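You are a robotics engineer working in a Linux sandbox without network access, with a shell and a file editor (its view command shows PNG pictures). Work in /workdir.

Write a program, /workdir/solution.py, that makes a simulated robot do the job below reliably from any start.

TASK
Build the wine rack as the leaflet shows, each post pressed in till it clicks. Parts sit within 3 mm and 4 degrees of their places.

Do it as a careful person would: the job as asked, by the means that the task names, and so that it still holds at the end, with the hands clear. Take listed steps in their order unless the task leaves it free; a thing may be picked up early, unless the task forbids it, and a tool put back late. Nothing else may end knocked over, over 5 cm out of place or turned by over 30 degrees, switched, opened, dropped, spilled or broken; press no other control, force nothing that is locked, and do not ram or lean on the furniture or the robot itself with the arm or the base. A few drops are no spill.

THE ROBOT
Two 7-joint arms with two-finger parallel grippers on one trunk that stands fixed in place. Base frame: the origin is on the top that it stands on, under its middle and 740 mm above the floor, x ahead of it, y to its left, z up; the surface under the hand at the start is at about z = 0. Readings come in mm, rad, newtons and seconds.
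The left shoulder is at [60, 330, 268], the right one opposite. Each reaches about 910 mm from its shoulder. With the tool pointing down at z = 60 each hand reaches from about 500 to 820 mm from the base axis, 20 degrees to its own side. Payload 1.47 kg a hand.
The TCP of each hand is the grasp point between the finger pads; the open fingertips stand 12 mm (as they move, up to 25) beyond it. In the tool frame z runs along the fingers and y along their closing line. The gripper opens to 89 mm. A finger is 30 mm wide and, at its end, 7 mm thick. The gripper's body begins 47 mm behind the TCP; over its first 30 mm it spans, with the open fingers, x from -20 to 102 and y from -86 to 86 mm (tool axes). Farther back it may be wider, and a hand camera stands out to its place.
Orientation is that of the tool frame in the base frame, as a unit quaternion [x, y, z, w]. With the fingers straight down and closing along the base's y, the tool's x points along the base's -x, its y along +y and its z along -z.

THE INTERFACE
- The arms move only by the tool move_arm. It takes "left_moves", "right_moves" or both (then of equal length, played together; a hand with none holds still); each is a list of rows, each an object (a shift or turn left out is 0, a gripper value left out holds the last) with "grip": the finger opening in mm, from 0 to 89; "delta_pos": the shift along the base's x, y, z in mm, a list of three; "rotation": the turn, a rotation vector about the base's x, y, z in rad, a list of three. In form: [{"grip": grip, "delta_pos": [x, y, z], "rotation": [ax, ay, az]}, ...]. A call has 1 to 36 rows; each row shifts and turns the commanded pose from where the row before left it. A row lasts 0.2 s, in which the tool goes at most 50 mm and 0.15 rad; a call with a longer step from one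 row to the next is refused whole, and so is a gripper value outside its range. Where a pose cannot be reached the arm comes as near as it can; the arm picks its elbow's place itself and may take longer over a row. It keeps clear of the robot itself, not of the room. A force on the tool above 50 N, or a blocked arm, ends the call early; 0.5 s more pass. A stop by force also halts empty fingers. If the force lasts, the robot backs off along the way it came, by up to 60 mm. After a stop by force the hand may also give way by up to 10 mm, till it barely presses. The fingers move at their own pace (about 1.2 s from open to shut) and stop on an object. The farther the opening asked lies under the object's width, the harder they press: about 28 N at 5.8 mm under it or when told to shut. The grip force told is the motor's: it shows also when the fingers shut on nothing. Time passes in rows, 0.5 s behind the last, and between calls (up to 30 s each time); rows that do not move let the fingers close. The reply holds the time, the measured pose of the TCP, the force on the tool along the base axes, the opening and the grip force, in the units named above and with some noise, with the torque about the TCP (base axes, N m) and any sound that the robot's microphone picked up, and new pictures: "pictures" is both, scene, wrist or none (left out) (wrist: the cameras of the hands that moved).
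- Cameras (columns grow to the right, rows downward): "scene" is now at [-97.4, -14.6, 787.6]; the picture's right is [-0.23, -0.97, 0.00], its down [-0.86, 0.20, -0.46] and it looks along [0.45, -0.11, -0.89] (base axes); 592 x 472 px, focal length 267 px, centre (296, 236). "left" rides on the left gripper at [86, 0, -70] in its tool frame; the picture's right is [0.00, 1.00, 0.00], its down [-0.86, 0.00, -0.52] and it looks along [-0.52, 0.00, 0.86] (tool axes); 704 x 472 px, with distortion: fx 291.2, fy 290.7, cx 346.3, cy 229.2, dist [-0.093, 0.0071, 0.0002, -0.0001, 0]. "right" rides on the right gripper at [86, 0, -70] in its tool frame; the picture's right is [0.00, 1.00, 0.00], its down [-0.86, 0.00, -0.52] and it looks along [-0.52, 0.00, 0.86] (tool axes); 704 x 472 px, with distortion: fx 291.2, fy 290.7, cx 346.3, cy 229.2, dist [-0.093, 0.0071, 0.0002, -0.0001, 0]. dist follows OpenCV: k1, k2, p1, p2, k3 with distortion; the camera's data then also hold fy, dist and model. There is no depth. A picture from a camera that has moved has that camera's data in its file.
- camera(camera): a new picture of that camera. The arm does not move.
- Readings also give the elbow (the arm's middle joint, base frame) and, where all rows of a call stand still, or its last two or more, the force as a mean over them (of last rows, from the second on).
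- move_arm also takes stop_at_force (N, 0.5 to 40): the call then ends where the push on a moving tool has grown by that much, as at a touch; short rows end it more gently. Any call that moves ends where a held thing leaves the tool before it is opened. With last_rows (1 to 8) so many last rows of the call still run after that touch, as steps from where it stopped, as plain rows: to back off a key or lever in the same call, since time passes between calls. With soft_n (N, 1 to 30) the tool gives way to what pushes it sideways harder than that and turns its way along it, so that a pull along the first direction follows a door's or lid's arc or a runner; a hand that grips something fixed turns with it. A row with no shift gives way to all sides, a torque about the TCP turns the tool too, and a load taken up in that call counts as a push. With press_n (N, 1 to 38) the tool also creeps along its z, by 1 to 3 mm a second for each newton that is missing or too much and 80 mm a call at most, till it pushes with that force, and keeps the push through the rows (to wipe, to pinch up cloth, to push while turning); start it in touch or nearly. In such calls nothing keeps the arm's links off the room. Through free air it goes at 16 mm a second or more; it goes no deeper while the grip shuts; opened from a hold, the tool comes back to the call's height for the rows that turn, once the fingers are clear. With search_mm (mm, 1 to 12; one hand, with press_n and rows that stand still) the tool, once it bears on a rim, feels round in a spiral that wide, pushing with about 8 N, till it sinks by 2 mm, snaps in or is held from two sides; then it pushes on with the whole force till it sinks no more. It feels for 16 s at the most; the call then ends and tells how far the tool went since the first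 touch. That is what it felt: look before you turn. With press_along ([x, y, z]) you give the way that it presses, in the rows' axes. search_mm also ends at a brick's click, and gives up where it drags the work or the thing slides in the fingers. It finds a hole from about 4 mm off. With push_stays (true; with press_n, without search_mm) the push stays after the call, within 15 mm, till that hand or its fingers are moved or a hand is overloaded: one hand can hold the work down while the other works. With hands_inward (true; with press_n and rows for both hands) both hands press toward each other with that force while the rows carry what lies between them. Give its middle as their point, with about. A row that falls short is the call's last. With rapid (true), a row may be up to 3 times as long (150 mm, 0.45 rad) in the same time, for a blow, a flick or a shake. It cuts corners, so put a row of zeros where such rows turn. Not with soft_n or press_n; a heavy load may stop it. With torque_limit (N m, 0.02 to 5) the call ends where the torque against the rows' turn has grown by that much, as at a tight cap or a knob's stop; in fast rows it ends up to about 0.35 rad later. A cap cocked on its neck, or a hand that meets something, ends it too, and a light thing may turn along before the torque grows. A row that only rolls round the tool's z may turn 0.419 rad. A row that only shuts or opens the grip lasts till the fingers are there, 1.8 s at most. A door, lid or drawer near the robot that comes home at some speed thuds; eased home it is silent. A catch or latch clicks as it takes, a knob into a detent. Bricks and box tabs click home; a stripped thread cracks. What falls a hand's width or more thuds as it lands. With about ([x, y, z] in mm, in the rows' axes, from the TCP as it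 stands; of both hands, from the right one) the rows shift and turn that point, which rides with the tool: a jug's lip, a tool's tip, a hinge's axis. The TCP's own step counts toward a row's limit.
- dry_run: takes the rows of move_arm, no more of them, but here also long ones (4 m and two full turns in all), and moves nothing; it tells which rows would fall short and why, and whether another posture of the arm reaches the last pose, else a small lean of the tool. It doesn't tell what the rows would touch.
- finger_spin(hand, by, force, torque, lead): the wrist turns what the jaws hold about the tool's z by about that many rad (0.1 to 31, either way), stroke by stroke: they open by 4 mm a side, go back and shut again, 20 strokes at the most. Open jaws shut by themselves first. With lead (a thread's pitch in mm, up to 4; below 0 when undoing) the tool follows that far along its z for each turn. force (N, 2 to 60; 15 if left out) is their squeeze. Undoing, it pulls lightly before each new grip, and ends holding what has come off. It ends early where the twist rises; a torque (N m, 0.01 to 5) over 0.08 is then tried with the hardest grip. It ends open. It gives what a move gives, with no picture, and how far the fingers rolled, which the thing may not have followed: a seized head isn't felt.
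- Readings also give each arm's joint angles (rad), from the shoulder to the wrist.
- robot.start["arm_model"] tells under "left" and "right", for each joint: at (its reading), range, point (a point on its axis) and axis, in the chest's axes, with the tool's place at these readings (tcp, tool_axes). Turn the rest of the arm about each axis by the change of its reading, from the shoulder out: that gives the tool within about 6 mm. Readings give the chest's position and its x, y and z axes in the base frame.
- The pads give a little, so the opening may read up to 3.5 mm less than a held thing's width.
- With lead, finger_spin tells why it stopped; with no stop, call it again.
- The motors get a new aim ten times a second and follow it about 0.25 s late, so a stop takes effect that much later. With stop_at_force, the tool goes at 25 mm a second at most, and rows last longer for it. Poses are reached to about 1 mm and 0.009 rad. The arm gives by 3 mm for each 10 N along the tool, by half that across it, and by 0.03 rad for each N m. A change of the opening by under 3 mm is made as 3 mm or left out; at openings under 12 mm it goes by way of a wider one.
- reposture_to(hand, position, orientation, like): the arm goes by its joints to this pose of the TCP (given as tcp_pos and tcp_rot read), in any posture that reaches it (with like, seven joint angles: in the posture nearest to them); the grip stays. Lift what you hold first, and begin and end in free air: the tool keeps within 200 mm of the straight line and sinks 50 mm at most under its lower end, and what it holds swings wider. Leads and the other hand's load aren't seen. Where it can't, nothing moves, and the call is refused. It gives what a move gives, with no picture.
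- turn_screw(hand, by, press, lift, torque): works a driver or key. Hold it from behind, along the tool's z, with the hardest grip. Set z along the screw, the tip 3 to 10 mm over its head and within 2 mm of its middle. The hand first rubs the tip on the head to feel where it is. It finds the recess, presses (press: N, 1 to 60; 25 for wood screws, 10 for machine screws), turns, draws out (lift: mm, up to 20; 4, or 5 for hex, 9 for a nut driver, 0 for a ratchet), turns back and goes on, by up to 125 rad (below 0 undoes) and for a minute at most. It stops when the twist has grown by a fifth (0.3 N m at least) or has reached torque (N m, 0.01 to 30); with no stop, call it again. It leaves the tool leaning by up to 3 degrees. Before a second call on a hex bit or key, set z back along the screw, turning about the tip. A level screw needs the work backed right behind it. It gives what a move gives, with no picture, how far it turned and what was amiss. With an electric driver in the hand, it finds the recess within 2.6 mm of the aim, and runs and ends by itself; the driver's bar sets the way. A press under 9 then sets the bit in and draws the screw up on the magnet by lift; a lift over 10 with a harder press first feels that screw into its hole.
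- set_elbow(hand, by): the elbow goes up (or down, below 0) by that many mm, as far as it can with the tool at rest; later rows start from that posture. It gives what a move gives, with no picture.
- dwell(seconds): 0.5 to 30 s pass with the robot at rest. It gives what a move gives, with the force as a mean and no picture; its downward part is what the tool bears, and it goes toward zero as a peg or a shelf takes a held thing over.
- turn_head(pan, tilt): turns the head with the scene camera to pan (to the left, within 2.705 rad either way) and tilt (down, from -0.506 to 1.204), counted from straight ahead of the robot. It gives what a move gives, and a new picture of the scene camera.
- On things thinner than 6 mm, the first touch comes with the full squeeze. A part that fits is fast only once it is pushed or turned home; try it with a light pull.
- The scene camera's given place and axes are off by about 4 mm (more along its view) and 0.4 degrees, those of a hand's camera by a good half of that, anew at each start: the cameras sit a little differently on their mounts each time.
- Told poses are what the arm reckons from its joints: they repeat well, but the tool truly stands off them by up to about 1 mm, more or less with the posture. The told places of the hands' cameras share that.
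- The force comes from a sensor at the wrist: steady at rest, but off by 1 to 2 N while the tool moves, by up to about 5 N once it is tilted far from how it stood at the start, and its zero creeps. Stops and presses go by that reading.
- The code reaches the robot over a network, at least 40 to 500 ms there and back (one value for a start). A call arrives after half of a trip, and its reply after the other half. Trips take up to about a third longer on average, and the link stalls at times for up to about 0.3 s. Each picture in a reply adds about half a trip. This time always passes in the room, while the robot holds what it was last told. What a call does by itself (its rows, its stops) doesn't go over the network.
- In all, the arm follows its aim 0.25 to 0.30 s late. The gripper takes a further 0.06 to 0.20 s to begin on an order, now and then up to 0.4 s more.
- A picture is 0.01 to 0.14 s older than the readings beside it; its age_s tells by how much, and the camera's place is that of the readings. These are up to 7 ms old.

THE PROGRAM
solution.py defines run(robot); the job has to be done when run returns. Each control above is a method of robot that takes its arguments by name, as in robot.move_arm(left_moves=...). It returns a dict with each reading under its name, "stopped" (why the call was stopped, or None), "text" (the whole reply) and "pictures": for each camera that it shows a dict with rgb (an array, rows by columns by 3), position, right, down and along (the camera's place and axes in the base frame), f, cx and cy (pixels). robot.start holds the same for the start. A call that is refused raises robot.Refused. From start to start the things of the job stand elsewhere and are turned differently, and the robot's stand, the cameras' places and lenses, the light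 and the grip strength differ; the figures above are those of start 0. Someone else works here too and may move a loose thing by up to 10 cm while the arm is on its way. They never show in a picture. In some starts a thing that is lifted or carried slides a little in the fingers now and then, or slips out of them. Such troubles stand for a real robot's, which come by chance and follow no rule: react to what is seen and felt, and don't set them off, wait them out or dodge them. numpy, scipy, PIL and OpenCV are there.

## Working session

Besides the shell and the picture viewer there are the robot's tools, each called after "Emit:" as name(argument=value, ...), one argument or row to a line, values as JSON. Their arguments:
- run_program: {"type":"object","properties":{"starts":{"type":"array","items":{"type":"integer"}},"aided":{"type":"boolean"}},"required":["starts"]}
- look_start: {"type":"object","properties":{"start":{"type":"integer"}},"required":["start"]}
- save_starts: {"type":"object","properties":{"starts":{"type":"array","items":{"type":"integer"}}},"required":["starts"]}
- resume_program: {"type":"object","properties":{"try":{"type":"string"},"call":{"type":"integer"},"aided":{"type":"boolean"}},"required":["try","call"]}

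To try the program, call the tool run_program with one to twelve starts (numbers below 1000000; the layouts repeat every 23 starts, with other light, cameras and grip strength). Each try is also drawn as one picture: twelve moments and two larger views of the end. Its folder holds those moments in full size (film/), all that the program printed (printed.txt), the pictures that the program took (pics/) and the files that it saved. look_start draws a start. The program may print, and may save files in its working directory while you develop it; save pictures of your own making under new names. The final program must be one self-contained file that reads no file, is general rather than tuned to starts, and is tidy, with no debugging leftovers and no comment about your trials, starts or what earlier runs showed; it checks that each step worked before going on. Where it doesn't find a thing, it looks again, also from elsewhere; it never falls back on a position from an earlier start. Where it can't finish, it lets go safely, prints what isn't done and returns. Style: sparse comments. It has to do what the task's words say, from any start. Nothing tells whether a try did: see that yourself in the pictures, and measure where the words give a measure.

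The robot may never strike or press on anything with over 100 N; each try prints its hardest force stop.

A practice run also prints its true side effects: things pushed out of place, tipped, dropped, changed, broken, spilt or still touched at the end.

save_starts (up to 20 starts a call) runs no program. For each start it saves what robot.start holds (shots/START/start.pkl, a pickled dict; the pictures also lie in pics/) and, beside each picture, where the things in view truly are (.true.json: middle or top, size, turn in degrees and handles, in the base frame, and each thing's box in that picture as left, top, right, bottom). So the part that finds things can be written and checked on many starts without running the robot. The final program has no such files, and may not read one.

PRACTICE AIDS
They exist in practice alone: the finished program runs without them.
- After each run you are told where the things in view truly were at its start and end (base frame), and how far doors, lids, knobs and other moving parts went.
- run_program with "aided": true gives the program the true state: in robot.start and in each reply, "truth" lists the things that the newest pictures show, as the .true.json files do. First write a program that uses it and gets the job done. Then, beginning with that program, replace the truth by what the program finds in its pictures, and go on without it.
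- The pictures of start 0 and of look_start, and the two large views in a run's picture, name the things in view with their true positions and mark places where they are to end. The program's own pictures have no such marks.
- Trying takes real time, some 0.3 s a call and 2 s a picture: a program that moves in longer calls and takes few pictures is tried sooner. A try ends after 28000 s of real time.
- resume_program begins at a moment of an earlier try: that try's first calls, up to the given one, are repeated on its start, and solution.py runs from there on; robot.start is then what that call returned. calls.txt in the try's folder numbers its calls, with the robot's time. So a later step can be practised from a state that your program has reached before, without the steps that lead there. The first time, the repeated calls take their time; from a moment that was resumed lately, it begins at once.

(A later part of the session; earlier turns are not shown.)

```bash
cd /workdir; cat src/a_geom.py src/b_shapes.py src/z_dev.py; cat tmp/dv.py tmp/vs.py tmp/q6.py tmp/ed.py
```

```text
"""Builds the wine rack: base, then rails and posts tier by tier, then the two top bars."""
import collections
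import functools
import itertools
import math

import cv2
import numpy as np
from numpy.linalg import inv as inverse
from scipy import ndimage
from scipy.spatial.transform import Rotation

HANDS = ("left", "right")
EX, EY, EZ = np.eye(3)


# ---------------------------------------------------------------- rigid frames

def unit(v):
    v = np.asarray(v, float)
    return v / np.maximum(np.linalg.norm(v, axis=-1, keepdims=True), 1e-12)


def frame(pos=(0, 0, 0), rot=None):
    T = np.eye(4)
    T[:3, 3] = pos
    if rot is not None:
        T[:3, :3] = rot
    return T


def rotvec(v):
    return Rotation.from_rotvec(v).as_matrix()


def turn(axis, angle):
    return frame(rot=rotvec(np.asarray(axis, float) * angle))


def times(R, v):
    return np.einsum("...ij,...j->...i", R, v)


def apply(T, points):
    return np.asarray(points, float) @ T[:3, :3].T + T[:3, 3]


def shifted(T, by):
    return frame(T[:3, 3] + by, T[:3, :3])


def step_between(A, B):
    """Shift and rotation vector (base axes) that lead from A to B."""
    return B[:3, 3] - A[:3, 3], Rotation.from_matrix(B[:3, :3] @ A[:3, :3].T).as_rotvec()


def gap_between(A, B):
    shift, spin = step_between(A, B)
    return np.linalg.norm(shift), np.linalg.norm(spin)


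def blend(A, B, t):
    shift, spin = step_between(A, B)
    return frame(A[:3, 3] + t * shift, rotvec(t * spin) @ A[:3, :3])


def tool_down(pos, yaw, lean=0.0):
    """Fingers down, the camera looking toward `yaw`; `lean` tips the view down."""
    return frame(pos, rotvec(EZ * yaw) @ rotvec(EY * lean) @ np.diag([-1.0, 1.0, -1.0]))


def heading(T):
    return math.atan2(T[1, 0], T[0, 0])
from a_geom import *  # DEV


# ---------------------------------------------------------------- shapes (mm)

PEG_X, PEG_Y, PEG_LENGTH = 110.0, 65.0, 14.0
THIN_PEG, THICK_PEG, HOLE_R = 4.3, 5.7, 5.85
RAIL_HEIGHT, POST_BODY, WIDTH = 36.0, 66.0, 22.0
TIER = RAIL_HEIGHT + POST_BODY
HOLDER_SOCKETS = (-97.5, -32.5, 32.5, 97.5)
SIGNS = (-1, 1)


def box(centre, half, rot=np.eye(3), round_=False):
    """A solid as rows: centre, three axes, half sizes, and a flag for a cylinder along z."""
    return np.vstack([centre, np.asarray(rot).T, half, [round_, 0, 0]]).astype(float)


def span(x, y, z):
    low, high = np.sort([x, y, z]).T
    return box((low + high) / 2, (high - low) / 2)


def placed(T, solids):
    """Solids (n, 6, 3) carried by one frame or by a stack of frames."""
    out = np.broadcast_to(solids, T.shape[:-2] + solids.shape).copy()
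    out[..., :4, :] = solids[:, :4] @ np.swapaxes(T[..., None, :3, :3], -1, -2)
    out[..., 0, :] += T[..., None, :3, 3]
    return out


def grown(solids, by):
    out = solids.copy()
    out[..., 4, :] += by
    return out


def lowest(solids):
    return solids[..., 0, 2] - (np.abs(solids[..., 1:4, 2]) * solids[..., 4, :]).sum(-1)


def highest(solids):
    return 2 * solids[..., 0, 2] - lowest(solids)


class Shape:
    """Sharp edges, round sides, points on the faces and solids of a part, about its own middle."""

    def __init__(self, colour):
        self.colour = colour
        self.edges, self.sides, self.skin, self.solids = [], [], [], []

    def edge(self, points, tangents, face_a, face_b, weight):
        rows = np.broadcast_arrays(points, tangents, face_a, face_b, np.full(3, float(weight)))
        self.edges.append(np.stack(rows, 1))

    def line(self, a, b, face_a, face_b, weight=1.0, step=5.0):
        a, b = np.array(a, float), np.array(b, float)
        count = max(1, round((np.linalg.norm(b - a) - 3) / step))
        t = (np.arange(count)[:, None] + 0.5) / count
        self.edge(a + t * (b - a), unit(b - a), face_a, face_b, weight)

    def ring(self, centre, radius, up, outward, weight=1.0, count=16):
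        angle = np.arange(count) * 2 * np.pi / count
        radial = np.stack([np.cos(angle), np.sin(angle), 0 * angle], 1)
        self.edge(centre + radius * radial, np.cross(EZ, radial), up * EZ, outward * radial, weight)

    def rod(self, x, y, z, radius, weight=1.0, step=3.0):
        self.solids.append(box([x, y, np.mean(z)], [radius, radius, abs(z[1] - z[0]) / 2], round_=True))
        self.sides += [[x, y, h, radius, weight] for h in np.arange(min(z) + 2, max(z) - 1.9, step)]

    def peg(self, x, y, foot, up, radius):
        self.rod(x, y, (foot, foot + up * (PEG_LENGTH - 0.5)), radius, 1.5, 2.0)
        self.ring([x, y, foot + up * (PEG_LENGTH - 1.2)], radius - 0.1, up, 1)

    def slab(self, x, y, z, weight=1.0, step=5.0, skip=()):
        limits = np.array([x, y, z], float)
        for along in range(3):
            i, j = [k for k in range(3) if k != along]
            for si, sj in itertools.product((0, 1), repeat=2):
                if (along, sj) in skip:
                    continue
                ends = np.zeros((2, 3))
                ends[:, along], ends[:, i], ends[:, j] = limits[along], limits[i, si], limits[j, sj]
                self.line(*ends, SIGNS[si] * np.eye(3)[i], SIGNS[sj] * np.eye(3)[j], weight, step)
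        self.solids.append(span(x, y, z))

    def paint(self, xs, ys, zs, normal):
        self.skin += [[point, normal] for point in itertools.product(xs, ys, zs)]

    def finish(self):
        self.edges = np.concatenate(self.edges)
        self.sides = np.array(self.sides, float).reshape(-1, 5)
        self.skin, self.solids = np.array(self.skin, float), np.array(self.solids)
        low = (self.solids[:, 0] - self.solids[:, 4]).min(0)
        high = (self.solids[:, 0] + self.solids[:, 4]).max(0)
        self.half = (high - low) / 2
        return self


def base_shape():
    shape = Shape("base")
    shape.slab((-134.6, 134.6), (-87.6, 87.6), (-17.6, 3.2), 0.5, 7.0)
    for sx, sy in itertools.product(SIGNS, SIGNS):
        shape.peg(sx * PEG_X, sy * PEG_Y, 4, 1, THIN_PEG)
    shape.paint(np.linspace(-125, 125, 9), np.linspace(-78, 78, 6), [4], EZ)
    return shape.finish()


def rail_shape(colour, notch, depth, middle=47.0):
    shape, top, side = Shape(colour), RAIL_HEIGHT / 2, WIDTH / 2
    shape.slab((-125, 125), (-side, side), (-top, top), skip=[(0, 1)])
    shape.solids = [span((-125, 125), (-side, side), (-top, top - depth))]
    inner, outer = middle - notch, middle + notch
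    for x in ((-125, -outer), (-inner, inner), (outer, 125)):
        shape.solids.append(span(x, (-side, side), (top - depth - 2, top)))
        for s in SIGNS:
            shape.line([x[0], s * side, top], [x[1], s * side, top], s * EY, EZ)
    radius = (notch ** 2 + depth ** 2) / (2 * depth)
    opening = math.asin(notch / radius)
    angle = np.linspace(-0.85, 0.85, round(notch / 2))[:, None] * opening
    inward = -np.sin(angle) * EX + np.cos(angle) * EZ
    for s, t in itertools.product(SIGNS, SIGNS):
        x = s * middle + t * notch
        wall = -t * math.sin(opening) * EX + math.cos(opening) * EZ
        shape.line([x, -side, top], [x, side, top], wall, EZ, step=2.5)
        centre = np.array([s * middle, t * side, top - depth + radius])
        shape.edge(centre - radius * inward, np.cross(inward, EY), t * EY, inward, 1.0)
        shape.ring([s * PEG_X, 0, t * top], HOLE_R, t, -1, 1.5, 20)
    xs = np.linspace(-120, 120, 25)
    shape.paint([-120, -95, -85, -8, 0, 8, 85, 95, 120], [-5, 5], [top], EZ)
    shape.paint(xs[np.abs(np.abs(xs) - PEG_X) > 8], [0], [-top], -EZ)
    for s in SIGNS:
        shape.paint(xs, [s * side], [-4], s * EY)
    return shape.finish()


def post_shape():
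    shape = Shape("black")
    shape.rod(0, 0, (-POST_BODY / 2, POST_BODY / 2), WIDTH / 2 - 0.2)
    for s in SIGNS:
        shape.ring([0, 0, s * (POST_BODY / 2 - 0.4)], WIDTH / 2 - 0.3, s, 1, 1.0, 24)
        shape.peg(0, 0, s * POST_BODY / 2, s, THIN_PEG if s > 0 else THICK_PEG)
    for angle in np.arange(8) * np.pi / 4:
        out = np.array([math.cos(angle), math.sin(angle), 0])
        shape.paint([out[0] * 10], [out[1] * 10], np.linspace(-26, 26, 7), out)
    return shape.finish()


def bar_shape():
    shape, side = Shape("red"), WIDTH / 2
    shape.slab((-79.6, 79.6), (-side + 0.4, side - 0.4), (-1.4, 15.4), step=4.0)
    xs = np.linspace(-50, 50, 11)
    for s in SIGNS:
        shape.peg(s * PEG_Y, 0, -2, -1, THICK_PEG)
        shape.paint(xs, [s * side], [7], s * EY)
        shape.paint(xs, [-5, 5], [7 + 9 * s], s * EZ)
    return shape.finish()


def holder_shape():
    """The block that the posts come in; its x axis runs under their row."""
    shape = Shape("ochre")
    shape.slab((-122.5, 122.5), (-24, 80), (-9, 9), 0.6, 7.0)
    for s in SIGNS:
        shape.ring([s * PEG_Y, 60, 9], 6.5, 1, -1)
    shape.paint(np.linspace(-115, 115, 11), [22, 40, 70], [9], EZ)
    return shape.finish()


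def leaflet_shape():
    """The board that shows the steps, upright on the middle of its foot."""
    shape = Shape("cream")
    shape.line([0, -211, 0], [0, 211, 0], -EX, -EZ, step=8.0)
    for s in SIGNS:
        shape.line([0, s * 211, 0], [0, s * 211, 297], -EX, s * EY, step=6.0)
    shape.solids.append(span((0, 330), (-211, 211), (0, 320)))
    return shape.finish()


LEAFLET = leaflet_shape()
SHAPES = {"base": base_shape(), "neck rail": rail_shape("pine", 15.1, 10.8),
          "bottle rail": rail_shape("walnut", 32.0, 16.0), "post": post_shape(),
          "top bar": bar_shape(), "holder": holder_shape()}


def joined(shapes, poses):
    """Upright shapes as one."""
    whole = Shape(shapes[0].colour)
    for shape, pose in zip(shapes, poses):
        edges, sides = shape.edges.copy(), shape.sides.copy()
        edges[:, :4] = edges[:, :4] @ pose[:3, :3].T
        edges[:, 0] += pose[:3, 3]
        sides[:, :3] = apply(pose, sides[:, :3])
        whole.edges.append(edges)
        whole.sides += list(sides)
        whole.solids += list(placed(pose, shape.solids))
    whole.skin = shapes[0].skin
    return whole.finish()


def fingertip(opening):
    """How far the fingertips stand beyond the TCP."""
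    return math.sqrt(55.0 ** 2 - (opening / 2 - 9) ** 2) - 30


def gripper_solids(opening):
    """Fingers first (six solids), then the body, the camera and the wrist."""
    tip, inside = fingertip(opening), opening / 2
    knuckle = np.array([np.interp(opening, [22, 40, 60, 89], v) for v in ([55, 64, 73, 81], [-44, -50, -58, -69])])
    root = np.array([inside + 10, tip - 46])
    along = unit(knuckle - root)
    solids = []
    for s in SIGNS:
        solids.append(span((-15.5, 15.5), (s * inside, s * (inside + 7.5)), (tip - 10, tip)))
        solids.append(span((-15.5, 15.5), (s * inside, s * (inside + 13)), (tip - 42, tip - 10)))
        solids.append(span((-17, 17), (s * inside, s * (inside + 16)), (-60, tip - 42)))
    for s in SIGNS:
        middle = (root + knuckle) / 2
        rot = np.array([[1, 0, 0], [0, s * along[0], -along[1]], [0, along[1], s * along[0]]])
        solids.append(box([0, s * middle[0], middle[1]], [10, np.linalg.norm(knuckle - root) / 2 + 5, 8], rot))
        solids.append(span((-8, 8), (s * 45, s * (knuckle[0] + 7)), (-92, knuckle[1])))
    solids += [span((-24, 31), (-52, 52), (-80, -47)), span((-36, 38), (-52, 52), (-160, -80)),
               span((38, 80), (-6, 6), (-125, -88)), span((72, 114), (-16, 16), (-100, -54)),
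               span((-42, 42), (-42, 42), (-215, -160))]
    return np.array(solids)


# ---------------------------------------------------------------- clearances

def extent(solids):
    return (np.abs(solids[..., 1:4, :]) * solids[..., 4, :, None]).sum(-2)


def nearest_in(solids, points):
    """The nearest point of each box, or of each cylinder's axis."""
    half = solids[:, 4] * np.where(solids[:, 5, :1] > 0, EZ, 1)
    local = np.clip(times(solids[:, 1:4], points - solids[:, 0]), -half, half)
    return solids[:, 0] + (local[:, :, None] * solids[:, 1:4]).sum(1)


def gaps(a, b):
    """A lower bound on the distance of each pair of solids, below zero where they overlap."""
    on_b = nearest_in(b, nearest_in(a, nearest_in(b, a[:, 0])))
    crossed = np.cross(a[:, 1:4, None], b[:, None, 1:4]).reshape(-1, 9, 3)
    normals = np.concatenate([a[:, 1:4], b[:, 1:4], crossed, (on_b - nearest_in(a, on_b))[:, None]], 1)
    normals = unit(normals + 1e-6 * EZ)
    gap = np.abs(times(normals, b[:, 0] - a[:, 0]))
    for solids in (a, b):
        x, y, z = np.moveaxis(np.abs(normals @ np.swapaxes(solids[:, 1:4], 1, 2)) * solids[:, None, 4], -1, 0)
        gap -= z + np.where(solids[:, 5, :1] > 0, np.hypot(x, y), x + y)
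    return gap.max(1)


def clearance(movers, others, cap=30.0):
    """The least gap, up to `cap`, from each set of movers (n, m, 6, 3) to the other solids."""
    apart = (np.abs(movers[:, :, None, 0] - others[..., None, :, 0, :])
             - extent(movers)[:, :, None] - extent(others)[..., None, :, :])
    n, i, j = np.nonzero((apart < cap).all(-1))
    least = np.full(len(movers), float(cap))
    np.minimum.at(least, n, gaps(movers[n, i], others[j] if others.ndim == 3 else others[n, j]))
    return least


def slab_below(height):
    return span((-2000, 2000), (-2000, 2000), (-100, height))[None]


def sunk(shape, pose, others):
    """How deep a part in this pose would be in the table or, pegs aside, in the other solids."""
    own = placed(pose, shape.solids)
    bodies = [solids[solids[:, 4, 0] > HOLE_R] for solids in (own, others)]
    return -min(lowest(own).min(), clearance(bodies[0][None], bodies[1])[0])
import pickle, time  # DEV
np.set_printoptions(precision=2, suppress=True, linewidth=200)  # DEV
SHOTS, CALLS, T0, TRACE = [], [0], time.time(), open("trace.txt", "w")  # DEV


def trace(control, arguments, reply):  # DEV
    CALLS[0] += 1  # DEV
    h = arguments.get("hand") or ("left" if "left_moves" in arguments else "right")  # DEV
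    rows = arguments.get(h + "_moves", [])  # DEV
    opts = {k: v for k, v in arguments.items() if k not in ("hand", "position", "orientation", "like", "left_moves", "right_moves")}  # DEV
    extra = [l for l in reply["text"].split("\n") if not l.startswith(("left_", "right_", "chest", "head", "clock", "left joints", "right joints"))]  # DEV
    what = "rep dq %.2f" % np.abs(np.array(arguments["like"]) - reply[h + "_joint angles"]).max() if "like" in arguments else "%d rows %s %s" % (len(rows), np.round(np.sum([r.get("delta_pos", [0, 0, 0]) for r in rows], 0), 1), rows[0].get("grip", "") if rows else "")  # DEV
    TRACE.write("   #%d t=%.0f/%.0f %s %s %s -> %s F%s w%.1f %s" % (CALLS[0], reply["clock"], time.time() - T0, h, what, opts or "", reply[h + "_tcp_pos"], reply[h + "_force"], reply[h + "_gripper_width"], extra or "") + "\n"); TRACE.flush()  # DEV


def keep_picture(rig, arm, picture, view, reply):  # DEV
    CALLS[0] += 1  # DEV
    meta = {k: v for k, v in picture.items() if k != "rgb"}  # DEV
    view.number = CALLS[0]  # DEV
    SHOTS.append(dict(n=CALLS[0], truth=reply.get("truth"), hand=arm.name, meta=meta, pose=arm.pose, opening=arm.opening, blockers=view.blockers, error=arm.lens.error, parts=[(p.kind, p.pose, p is arm.held) for p in rig.parts]))  # DEV
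    pickle.dump(SHOTS, open("shots.pkl", "wb"))  # DEV


def show(T):  # DEV
    return np.r_[T[:3, 3], np.degrees(Rotation.from_matrix(T[:3, :3]).as_euler("ZYX"))]  # DEV


def report(*words):  # DEV
    TRACE.write(" ".join(str(round(w, 2) if isinstance(w, float) else w) for w in words) + "\n"); TRACE.flush()  # DEV
import sys; sys.path.insert(0,'/workdir/src')
from c_search import *
import c_search
import pickle,json,time
from PIL import Image
np.set_printoptions(precision=2,suppress=True,linewidth=160)
def tcp(r,h): return frame(r[h+'_tcp_pos'],Rotation.from_quat(r[h+'_tcp_rot']).as_matrix())
def truth(s):
    th={}
    for c in ['scene','left','right']:
        for t in json.load(open(f'/workdir/shots/{s%23}/pics/000_{c}.true.json'))['things']: th[(t['name'],tuple(t['centre']))]=t
    parts=[]
    for t in th.values():
        k={'wine rack base':'base','rack post':'post'}.get(t['name'],t['name']); yaw=np.radians(t['yaw'])
        R=rotvec(EZ*yaw)
        if k=='top bar': R=R@rotvec(EZ*np.pi/2)@rotvec(EX*np.radians(t['tilt']))
        p=Part(k,frame(t['centre'],R)); p.tilt=t['tilt']
        if k!='post': parts.append(p)
    ps=np.array([t['centre'] for t in th.values() if t['name']=='rack post']); x0=ps[:,0].min()
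    for y,yaw in ((ps[:,1].max(),0),(ps[:,1].min(),np.pi)):
        parts.append(Part('holder',frame([x0+97.5,y,9],rotvec(EZ*yaw))))
        for i in range(4): parts.append(Part('post',frame([x0+65*i,y,51])))
    return parts
def besides(parts):
    return lambda p: np.concatenate([NO_SOLIDS]+[grown(o.solids,-.5) for o in parts if o is not p])
def draw(view,parts,k=2,rot=True,crop=None,others=None):
    im=cv2.resize(np.clip(view.image,0,255).astype(np.uint8),None,fx=k,fy=k,interpolation=cv2.INTER_CUBIC)
    for p in parts:
        m=Matches(view,p.shape,p.pose,besides(others or parts)(p),1.0)
        if not len(m.points): continue
        r=m.linearise(p.pose)[0]
        for u,e,w in zip(view.project(apply(p.pose,m.points)),r,m.weights):
            c=(0,255,0) if (abs(e)<.6 and w>.1) else (0,100,255) if (abs(e)<1.2 and w>.1) else (255,0,0)
            x,y=np.round((u+.5)*k-.5).astype(int); im[y:y+1+(k>2),x:x+1+(k>2)]=c
            if k<=2: cv2.circle(im,(int(x),int(y)),1,c,-1)
    if rot: im=im[::-1,::-1]
    if crop: im=im[crop[1]*k:crop[3]*k,crop[0]*k:crop[2]*k]
    return np.ascontiguousarray(im)
def save(ims,cols=2,path='/workdir/tmp/m.png'):
    w=max(i.shape[1] for i in ims);h=max(i.shape[0] for i in ims)
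    M=np.zeros((h*((len(ims)+cols-1)//cols),w*min(cols,len(ims)),3),np.uint8)
    for k,i in enumerate(ims): M[(k//cols)*h:(k//cols)*h+i.shape[0],(k%cols)*w:(k%cols)*w+i.shape[1]]=i
    Image.fromarray(M).save(path)
def show(T): return np.r_[T[:3,3],np.degrees(Rotation.from_matrix(T[:3,:3]).as_euler('ZYX'))]
import glob,os
def shots(run):
    d='/workdir/runs/'+run; S=pickle.load(open(d+'/shots.pkl','rb'))
    P=[p for p in sorted(glob.glob(d+'/pics/*.png'),key=lambda p:int(os.path.basename(p).split('_')[0])) if not os.path.basename(p).startswith('000') and 'scene' not in p]
    for s,p in zip(S,P): s['path']=p
    return S
def mkview(s,lenses):
    v=View(dict(s['meta'],rgb=np.array(Image.open(s['path']).convert('RGB'))),lenses.setdefault(s['hand'],Lens()),s['pose'],s['opening']); v.blockers=s['blockers']; v.hand=s['hand']; v.shot=s
    return v
def views(run):
    L={}; return [mkview(s,L) for s in shots(run)]
VERB=[True]
c_search.show=show; c_search.report=lambda *a:VERB[0] and print(*[round(x,2) if isinstance(x,float) else x for x in a])
from dv import *
def shotview(run,n):
    S=shots(run); s=min(S,key=lambda s:abs(s['n']-n)); v=mkview(s,{}); v.lens.error=s['error']; return v,s
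if __name__=='__main__':
    run=sys.argv[1]; ims=[]; k=float(os.environ.get('K',1))
    for n in sys.argv[2:]:
        v,s=shotview(run,int(n)); P=[Part(k_,p) for k_,p,h in s['parts']]; print(s['n'],s['path'],show(s['pose']))
        im=draw(v,P,k=2,rot=False) if not os.environ.get('RAW') else cv2.resize(np.array(Image.open(s['path']).convert('RGB')),None,fx=2,fy=2,interpolation=cv2.INTER_CUBIC)
        ims.append(cv2.resize(im,None,fx=k/2,fy=k/2,interpolation=cv2.INTER_AREA))
    save(ims,2 if k<=1.2 else 1)
from dv import *
from multiprocessing import Pool
def job(run):
    S=shots(run); out=[]
    for s in S[12:]:
        P=[Part(k,p) for k,p,h in s['parts']]; held=[h for k,p,h in s['parts']]
        if any(held): continue
        base=[p for p in P if p.kind=='base']
        if not base: continue
        v=None
        for p in P:
            if p.kind in RAILS and p.position[2]<25 and np.linalg.norm(p.position-s['pose'][:3,3])<220:
                if v is None: v=mkview(s,{}); v.lens.error=s['error']
                o=besides(P)(p)
                a=Fit(p.shape,Fit(p.shape,p.pose,[v],o).pose,[v],o)
                if a.seen<40: continue
                b=Fit(p.shape,a.pose@turn(EX,np.pi),[v],o)
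                out.append((run,s['n'],p.kind,a.support,b.support,a.seen,b.seen,np.linalg.norm(p.position-s['pose'][:3,3])))
    return out
if __name__=='__main__':
    runs=[os.path.basename(r) for r in sorted(glob.glob('/workdir/runs/02[13]_*'))]
    R=sum(Pool(4).map(job,runs),[])
    A=np.array([r[3:] for r in R]); d=(A[:,1]-.5)*A[:,3]-np.maximum(1.2*(A[:,0]-.5)*A[:,2],0)
    print(len(R),np.percentile(d,[1,25,50,75,95,99,100]))
    for k in np.argsort(-d)[:12]: print(R[k][:3],A[k])
def sub(path, *pairs):
    s=open('/workdir/src/'+path).read()
    for a,b in zip(pairs[::2],pairs[1::2]):
        assert s.count(a)==1,(s.count(a),a)
        s=s.replace(a,b)
    open('/workdir/src/'+path,'w').write(s)
def between(path,a,b,new):
    s=open('/workdir/src/'+path).read()
    assert s.count(a)==1,(s.count(a),a)
    i=s.index(a); j=s.index(b,i+1) if b else len(s)
    open('/workdir/src/'+path,'w').write(s[:i]+new+s[j:])
```

```bash
cd /workdir; find runs -name '*.png' | grep -v film.png | head -20; find runs -name '*.png' | grep -v film.png | wc -l; ls pics | head; ls tmp/*.png; grep -n "STEP 15" runs/031_start159/trace.txt; awk '/STEP 15/{f=1} f' runs/031_start159/trace.txt | grep -v '^   #' | cut -c1-220
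```

```text
runs/003_start1/pics/000_scene.png
1
tmp/leaf.png
tmp/m.png
tmp/m0.png
tmp/m1.png
tmp/m2.png
tmp/m3.png
534:STEP 15 top bar call 342
569:STEP 15 top bar call 365
STEP 15 top bar call 342
  pick right [367.02 108.65  14.61 167.4    0.3    0.95] grasp [25.  0. 20.  0. -0.  0.] 44.0 2.69
    confirm top bar [368.09 109.73  14.66 167.09   0.25   0.97] [1.07 1.07 0.05] 0.97 0.97 88.0
    confirm top bar [352.52 122.22  14.88 166.64   0.18   0.97] [-15.57  12.49   0.22] 0.56 0.56 88.0
    in hand [ 0.   -0.05 -0.02 -0.15 -0.01 -0.  ] 0.43 [-18.2   -0.01  -0.63  -0.25   0.33  -0.06] 0.55 69.0
    SLID
    in hand [ 0.69 -0.06 -0.06 -0.01 -0.02 -0.  ] 0.48 [-9.97 -0.08 -1.75  0.06 -1.16 -0.01] 0.67 62.0
    SLID
    rack [ 0.3  -0.86  1.64] -0.01 0.84 718.0
    bearer 13 [-0.6  -0.11 -0.01] 0.88 76.0
    bearer 14 [0.02 0.14 0.  ] 0.97 184.5
    in hand [ 0.4  -0.03 -0.01 -0.02 -0.   -0.  ] 0.7 [ 0.4  -0.03 -0.07 -0.02 -0.04 -0.  ] 0.7 62.0
    rack [ 0.28 -0.23 -0.09] -0.0 0.85 709.5
    bearer 13 [-0.13 -0.1  -0.01] 0.79 59.0
    bearer 14 [-0.01  0.05  0.  ] 0.96 174.5
    down [ 0.36 -0.84 10.69 -0.   -0.42  0.04] [-0.6 -1.5  5.4] [] 
SETBACK the top bar didn't go in
STEP 15 top bar call 365
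    in hand [-0.25  0.16 -0.    0.01 -0.01  0.  ] 0.29 [-8.57 -0.01 -4.47 -0.1  -9.62  0.03] 0.73 45.0
    SLID
    rack [0.45 0.39 0.39] -0.0 0.86 773.0
    bearer 13 [-0.13  0.05 -0.01] 0.92 91.0
    bearer 14 [-0.17 -0.03  0.01] 0.96 179.5
    in hand [-0.48 -0.01 -0.    0.01  0.   -0.  ] 0.67 [-1.02 -0.17  1.57 -0.19 -2.14 -0.  ] 0.71 46.0
    rack [ 0.15 -0.27  0.2 ] -0.01 0.85 689.0
    bearer 13 [-0.14 -0.04 -0.01] 0.78 65.0
    bearer 14 [-0.03 -0.    0.01] 0.96 153.5
    down [ 0.55 -0.1   0.05  0.03  0.08 -0.  ] [-0.7 -0.4  1. ] [] 
      bear 20 20.0 [-0.3  -0.1  -0.4   0.    0.01  0.  ] [-2.1 -1.5 20.2] []
      bear 26 25.8 [-0.9  0.  -2.9  0.   0.   0. ] [ 0.5 -0.4 22. ] []
    pressed [-1.06  0.39  2.7  -0.1  -0.29  0.05] [-0.2 -0.4  1.3] [] 
    rack [ 0.37  0.67 -0.47] 0.11 0.86 814.5
    sits [-1.01  0.15  1.72 -0.61 -0.37 -0.06] 0.79 0.77 83.0
    thumb [-0.07  0.03  0.52 -0.1   0.08  0.13] [-0.4 -0.6  0.9] []
      bear 20 20.0 [-0.1   0.   -0.2  -0.    0.01 -0.  ] [ 0.  -0.4 20.6] []
    thumb [ 0.82 -0.24  0.6   0.04  0.1  -0.  ] [-0.1 -0.7  0.8] []
      bear 20 20.0 [-0.4 -0.2 -0.2 -0.   0.  -0. ] [-0.2 -1.2 20.6] []
STEP 16 top bar call 395
  pick right [ 340.69 -572.49   18.25   -0.12   -0.12    1.78] grasp [ 0.  0. 29.  0. -0.  0.] 44.0 1.88
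    confirm top bar [ 341.96 -572.71   18.24    0.04   -0.24    1.79] [ 1.27 -0.22 -0.01] 0.97 0.97 83.0
    confirm top bar [ 342.04 -573.38   18.25    0.06    0.18    1.8 ] [ 0.07 -0.67  0.01] 0.91 0.91 88.0
    in hand [ 0.75 -0.27 -0.1  -0.13 -0.   -0.01] 0.82 [ 0.75 -0.32 -1.3  -0.18  0.15 -0.06] 0.95 70.0
    SLID
    in hand [ 0.04  0.04 -0.01  0.02 -0.    0.  ] 0.92 [ 0.04  0.04 -0.02  0.03 -0.01  0.  ] 0.92 70.0
    rack [-2.1  -1.05 -0.28] -0.09 0.81 811.0
    bearer 13 [ 0.25  0.57 -0.  ] 0.91 137.0
    bearer 14 [0.03 0.13 0.  ] 0.86 77.0
    in hand [ 0.03  0.03 -0.02  0.01  0.01 -0.  ] 0.92 [ 0.92  0.01 -0.34  0.01 -0.06 -0.  ] 0.9 69.0
    rack [ 0.25 -0.26  0.03] -0.02 0.85 741.0
    bearer 13 [0.08 0.13 0.  ] 0.92 131.0
    bearer 14 [0.06 0.17 0.  ] 0.93 60.0
    down [-0.78  0.22  1.08  0.12 -0.04  0.02] [-0.3 -0.6  1. ] [] 
      bear 20 20.0 [-0.4  0.  -0.1  0.  -0.   0. ] [ 1.7  0.  18.1] []
      bear 26 27.9 [-0.7  0.3 -1.8  0.   0.   0. ] [ 2.9  0.8 22. ] []
    pressed [ 0.26  0.09  2.98  0.12 -0.04  0.02] [-0.1 -0.8  0.9] [] 
    rack [ 0.21 -0.47 -0.49] -0.11 0.82 870.5
    sits [ 0.27 -1.25  0.36 -0.39 -0.34 -0.07] 0.97 0.96 83.0
    thumb [-0.18  0.23 -0.04 -0.    0.14 -0.09] [-0.5 -1.   1.3] []
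      bear 20 20.0 [ 0.   0.2 -0.2 -0.   0.   0. ] [ 0.6 -0.7 21.8] []
    thumb [-0.4   0.1   0.26  0.11  0.11  0.02] [-0.5 -1.   1. ] []
      bear 20 20.0 [-0.5  0.3 -0.1 -0.  -0.  -0. ] [ 0.  -1.2 20.5] []
```

```bash
cd /workdir; cat src/h_plan.py; cat tmp/tr.sh; cat x.sh; cat tmp/x_drop.py; nproc; free -g
```

```text
from g_lookout import *  # DEV


# ---------------------------------------------------------------- choosing parts, hands and grasps

HOVER, DRAG = 110.0, 120.0
LIFTS = (HOVER, 170, 230)
DOWNWARD = turn(EY, np.pi)
Grasp = collections.namedtuple("Grasp", "pose width cost")
Hold = collections.namedtuple("Hold", "arm grasp tool opening posture cost")


@functools.cache
def symmetries(kind):
    count = 12 if kind == "post" else 2
    return np.array([turn(EZ, 2 * np.pi * k / count) for k in range(count)])


@functools.cache
def grasps(kind):
    """Tool poses in the part's frame, but for its symmetries, the handiest first."""
    found = []
    if kind == "post":
        for (height, extra), pitch in itertools.product(((20, 0), (8, 1), (-20, 2)), range(-180, 180, 15)):
            for back in (0, 19) if 25 < abs(pitch) < 155 else (0,):
                pose = frame(height * EZ) @ turn(EY, math.radians(pitch)) @ DOWNWARD @ frame(-back * EZ)
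                found.append(Grasp(pose, WIDTH, extra + abs(pitch) / 9 + (pitch > 0) / 4 + back / 40))
    else:
        height, middle = (18.0, 7) if kind == "top bar" else (RAIL_HEIGHT, 0)
        alongs = (0, 25, -25, 45, -45) if kind == "top bar" else (0, 25, -25, 55, -55, 90, -90)
        for along, roll, pitch in itertools.product(alongs, range(4), (0, 15, -15, 30, -30, 45, -45, 60, -60)):
            width, depth = (height, WIDTH) if roll % 2 else (WIDTH, height)
            for short in (-3, 6, 11) if kind == "top bar" else (6, 13):
                angle = math.radians(pitch)
                centre = depth / 2 - short - 25 * math.cos(angle) - 15 * abs(math.sin(angle))
                pose = (frame([along, 0, middle]) @ turn(EX, roll * np.pi / 2) @ frame(-centre * EZ)
                        @ turn(EY, angle) @ DOWNWARD)
                found.append(Grasp(pose, width, (along / 40) ** 2 + abs(pitch) / 15 + short / 8 + (depth - short < 10) + 0.5))
    own, usable = SHAPES[kind].solids, []
    for grasp in found:
        before_camera = clearance(placed(grasp.pose, box(EYE, [1, 1, 1])[None])[None], own, 45)[0]
        if before_camera > 25 and clearance(placed(grasp.pose, gripper_solids(grasp.width + 3))[None], own)[0] > 0.5:
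            usable.append(grasp._replace(cost=grasp.cost + (45 - before_camera) / 5))
    return sorted(usable, key=lambda grasp: grasp.cost)


def way_out(tool):
    """Upward as far as that goes without a finger crossing the part."""
    return unit(EZ - tool[..., :3, 1] * tool[..., 2, 1, None])


def closing_hand(width, opening):
    return np.concatenate([gripper_solids(opening), gripper_solids(width)[:6]])


def elbow_room(tools, hand, obstacles):
    """The least gap round the hand on its way down to each of these poses."""
    room, out = np.full(len(tools), 10.0), way_out(tools)
    for height in (0, 25, 55, *LIFTS):
        open_ = room > 0
        moved = tools[open_]
        moved[:, :3, 3] += height * out[open_]
        room[open_] = np.minimum(room[open_], clearance(placed(moved, hand), obstacles, 10))
    return room


class Planner(Lookout):
    def __init__(self, robot):
        super().__init__(robot)
        self.grudges = collections.Counter()

    def hold(self, arm, kind, pose, grasp, without=(), tilt=0.65, onward=None):
        """The cheapest way for this hand to be at this grasp of a part in this pose, if there is one."""
        tools = pose @ symmetries(kind) @ grasp.pose
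        tools = tools[(tools[:, 2, 2] < 0.1) & (np.abs(tools[:, 2, 1]) < tilt)]
        if not len(tools):
            return None
        obstacles = self.obstacles(arm, without, parked=True)
        costs, openings = np.full(len(tools), np.inf), np.zeros(len(tools))
        for spare in (22, 13, 7):
            todo = costs > (22 - spare) / 10
            room = elbow_room(tools[todo], closing_hand(grasp.width, grasp.width + spare), obstacles)
            cost = np.full(len(tools), np.inf)
            cost[todo] = np.where(room > 2.5, (10 - room) / 6 + (22 - spare) / 10, np.inf)
            openings[cost < costs], costs = grasp.width + spare, np.minimum(cost, costs)
        holds = []
        for tool, opening, cost in zip(tools, openings, costs):
            if np.isfinite(cost):
                path = [shifted(tool, height * way_out(tool)) for height in np.linspace(HOVER, 0, 4)]
                path += [] if onward is None else [shifted(tool, share * onward) for share in (0.3, 0.6, 1)]
                if clearance(placed(np.array(path), gripper_solids(grasp.width)), obstacles).min() < 2.5:
                    continue
                posture, effort = arm.stance(path, gripper_solids(opening), obstacles)
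                if posture is not None:
                    holds.append(Hold(arm, grasp, tool, opening, posture, cost + effort))
        return min(holds, key=lambda hold: hold.cost, default=None)

    def seat_hold(self, arm, kind, seat, grasp, without=()):
        return self.hold(arm, kind, seat, grasp, without, tilt=0.12)

    def preference(self, part, arm):
        """Parts that hem in a rail come first."""
        rails = [rail.solids for rail in self.loose() if rail.kind in RAILS and rail is not part]
        hems = 70 - clearance(part.solids[None], np.concatenate([NO_SOLIDS, *rails]), 70)[0]
        return self.grudges[part, arm] - hems / 15 + 1.5 * (not self.other(arm).is_parked())

    def turn_of(self, part):
        """What lies on or by the rack is taken first; of each kind of rail the outermost is kept for the top."""
        middle = np.mean([other.first_seen[1] for other in self.parts])
        peers = [other for other in self.parts if other.kind == part.kind]
        outermost = max(peers, key=lambda other: (other.catches is False, abs(other.first_seen[1] - middle)))
        return (self.grudges[part] // 3 + (part.kind in RAILS and part is outermost)
                - self.on_rack(part) - 2 * (self.off_base(part.position) < 45))

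    def plan_fetch(self, parts, seat):
        """One of these parts and a hold on it from which it can be seated, directly or by way of the other hand."""
        liking = {(part, arm): self.preference(part, arm) for part in parts for arm in self.arms}
        return self.plan_direct(parts[0].kind, seat, parts, liking) or self.plan_relay(parts[0].kind, seat, liking)

    def plan_drag(self, part):
        """A fingertip hold on top of a part, and a free way to draw it off from the rack, lengthwise if that can be."""
        others, (low, high) = np.concatenate([self.solids([part]), self.scenery, POLE]), self.table
        length, off = part.pose[:3, part.shape.half.argmax()], part.position - self.rack[0].position
        ways = [DRAG * rotvec(EZ * k * np.pi / 6) @ unit(length * [1, 1, 0]) for k in range(12)]
        ways = [way for way in sorted(ways, key=lambda way: -abs(way @ length) - way @ unit(off) / 10)
                if np.linalg.norm(off + way) > np.linalg.norm(off) + 30
                and (np.abs((part.position + way)[:2] - (low + high) / 2) < (high - low) / 2 - 60).all()
                and all(sunk(part.shape, shifted(part.pose, share * way), others) < 4 for share in (0.2, 0.4, 0.7, 1))]
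        tops = [part.pose[:3, :3] @ point for point, normal in part.shape.skin if part.pose[2, :3] @ normal > 0.6]
        leans = [*self.random.permutation([0.25, -0.25, 0.5, -0.5]), 0.8]
        tries = ((way, top) for way in ways for top in sorted(tops, key=lambda top: np.linalg.norm(top + way / 8) - top[2])[::3])
        for (way, top), pitch, arm in itertools.product(tries, leans, self.arms):
            corner = Grasp(turn(EY, pitch) @ DOWNWARD @ frame([15 * np.sign(pitch), 0, -fingertip(0)]), 0, 0)
            hold = self.hold(arm, "post", frame(part.position + top), corner, [part], onward=way)
            if hold:
                return hold, way
        return None

    def plan_direct(self, kind, seat, parts, liking):
        best, least = None, np.inf
        for grasp, arm in itertools.product(grasps(kind), self.arms):
            takers = [part for part in parts if grasp.cost + liking[part, arm] + 3 < least]
            put = takers and self.seat_hold(arm, kind, seat, grasp, parts)
            for part in takers if put else ():
                cost = grasp.cost + liking[part, arm] + put.cost + self.grudges[part, arm, id(grasp)]
                take = cost + 1.5 < least and self.hold(arm, kind, part.pose, grasp, [part])
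                if take and cost + take.cost < least:
                    best, least = (part, take), cost + take.cost
        return best

    def plan_relay(self, kind, seat, liking):
        takes = []
        for grasp in grasps(kind):
            off_middle = abs(grasp.pose[:3, 3] @ (EZ if kind == "post" else EX))
            for part, arm in liking if off_middle > 15 and len(takes) < 12 else ():
                take = self.hold(arm, kind, part.pose, grasp, [part])
                if take:
                    takes.append((take.cost + grasp.cost / 2 + liking[part, arm] + self.grudges[part, arm, id(grasp)], part, take))
        for _, part, take in sorted(takes, key=lambda option: option[0]):
            if self.plan_meeting(take.arm, part, take.grasp, seat):
                return part, take
        return None

    def plan_meeting(self, giver, part, given, seat):
        """Holds in mid-air for both hands, the taker's being one from which the part can be seated."""
        taker, kind, tries = self.other(giver), part.kind, 0
        giving = np.concatenate([placed(given.pose @ frame(-back * EZ), closing_hand(given.width, given.width + 22))
                                 for back in (0, 30)])
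        for grasp in grasps(kind):
            poses = symmetries(kind) @ grasp.pose
            hand = closing_hand(grasp.width, grasp.width + 22)
            room = np.min([clearance(placed(poses @ frame(-back * EZ), hand), giving, 12) for back in (0, 30, 70)], 0)
            if room.max() < 6 or not self.seat_hold(taker, kind, seat, grasp, [part]):
                continue
            for pose in poses[room >= 6][np.argsort(-room[room >= 6])[:3]]:
                meeting = self.meeting_place(giver, part, given, Grasp(pose, grasp.width, grasp.cost))
                if meeting:
                    return meeting
            tries += 1
            if tries > 5:
                break
        return None

    def meeting_place(self, giver, part, given, taken):
        arms, both = (giver, self.other(giver)), (given, taken)
        turns = Rotation.random(600, random_state=self.random).as_matrix()
        fit = sum((turns @ grasp.pose[:3, 2]) @ [0.2, -arm.side, -0.5] for arm, grasp in zip(arms, both))
        spots = lattice([280, 380, 470], np.arange(-280, 281, 70), [200, 290, 400])
        near_rack = np.maximum(330 - np.linalg.norm((spots - self.rack[0].position)[:, :2], axis=1), 0)
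        spot_costs = near_rack / 60 + spots[:, 2] / 150 + np.abs(spots[:, 1]) / 250
        options = sorted((spot_cost - 2 * fit[k], tuple(spot), k) for spot, spot_cost in zip(spots, spot_costs)
                         for k in np.argsort(-fit)[:10])
        obstacles = [np.concatenate([self.obstacles(arm, [part], parked=True), grown(self.other(arm).sweep, 25), slab_below(FLOOR + 30)])
                     for arm in arms]
        meetings = []
        for cost, spot, k in options[:300]:
            pose, holds = frame(spot, turns[k]), []
            for arm, grasp, around in zip(arms, both, obstacles):
                path = pose @ grasp.pose @ np.array([frame(-back * EZ) for back in (70, 35, 0)])
                hand = gripper_solids(grasp.width + 22)
                if clearance(np.concatenate([placed(path, hand), placed(np.array([pose] * 3), part.shape.solids)], 1), around).min() < 25:
                    break
                posture, effort = arm.stance(path, hand, around)
                if posture is None:
                    break
                holds.append(Hold(arm, grasp, path[-1], grasp.width + 22, posture, effort))
            if len(holds) == 2 and clearance(giver.solids(holds[0].posture)[None, :12], arms[1].solids(holds[1].posture))[0] >= 30:
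                meetings.append((cost + holds[0].cost + holds[1].cost, holds))
            if len(meetings) == 8:
                break
        return min(meetings, key=lambda meeting: meeting[0])[1] if meetings else None
#!/bin/sh
# compact trace: steps, setbacks, notable events
for d in "$@"; do echo "== $d"; awk '/^STEP/{printf "\n%s:", $2} /SETBACK|PLAIN|REFUSED|leant|passed its limit|out of reach/{s=$0; sub(/^ +/,"",s); if (s ~ /^#/) {n=$1; sub(/.*w[0-9.]+ \[/,"",s); s=n " " s}; printf " <%s>", substr(s,1,70)} /^    search/{printf " search"} /^    thumb/{printf " thumb"} /^  pick/{printf " %s", substr($2,1,1)} /^    rack/{gsub(/[][]/," "); if (($2*$2+$3*$3)>6 && $6>0.5) printf " rack(%.0f,%.0f,%.1f°)",$2,$3,$5}' /workdir/runs/$d/trace.txt | tr '\n' '|' | sed 's/|/ | /g'; echo; done
#!/bin/sh
cd /workdir && python tmp/build.py src/a_geom.py src/b_shapes.py src/c_vision.py src/c_search.py src/d_kin.py src/e_arm.py src/f_rig.py src/g_lookout.py src/h_plan.py src/z_dev.py src/i_build.py $1 && python -m py_compile solution.py
from i_build import *  # DEV


class Dropper(Builder):
    def __init__(self, robot):
        super().__init__(robot)
        self.dice = np.random.default_rng(int(abs(sum(robot.start["pictures"]["scene"]["position"])) * 1000))
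        d = self.dice
        self.todo = {int(d.choice([1, 2, 7, 8, 7, 8, 9, 11])), int(d.choice([13, 14, 13, 14, 15]))}
        report("DROPS", self.todo)

    def put_in(self, hold, number):
        if number in self.todo:
            self.todo.remove(number)
            arm = hold.arm
            self.travel(arm, hold.posture)
            local = self.steps[number][1][:3, 3]
            off = EX * np.sign(local[0]) if arm.held.kind == "top bar" else EY * np.sign(local[1])
            goal = shifted(arm.pose, self.rack[0].pose[:3, :3] @ off * self.dice.uniform(36, 50))
            self.move(arm, goal)
            self.move(arm, shifted(goal, -70 * EZ))
            report("DROP", number, arm.held.kind, show(inverse(self.rack[0].pose) @ arm.held.pose))
            self.grip(arm, 50)
            self.grip(arm, 0)
        super().put_in(hold, number)


def run(robot):
    Dropper(robot).build()
2
               total        used        free      shared  buff/cache   available
Mem:               3           0           3           0           0           3
Swap:              0           0           0
```

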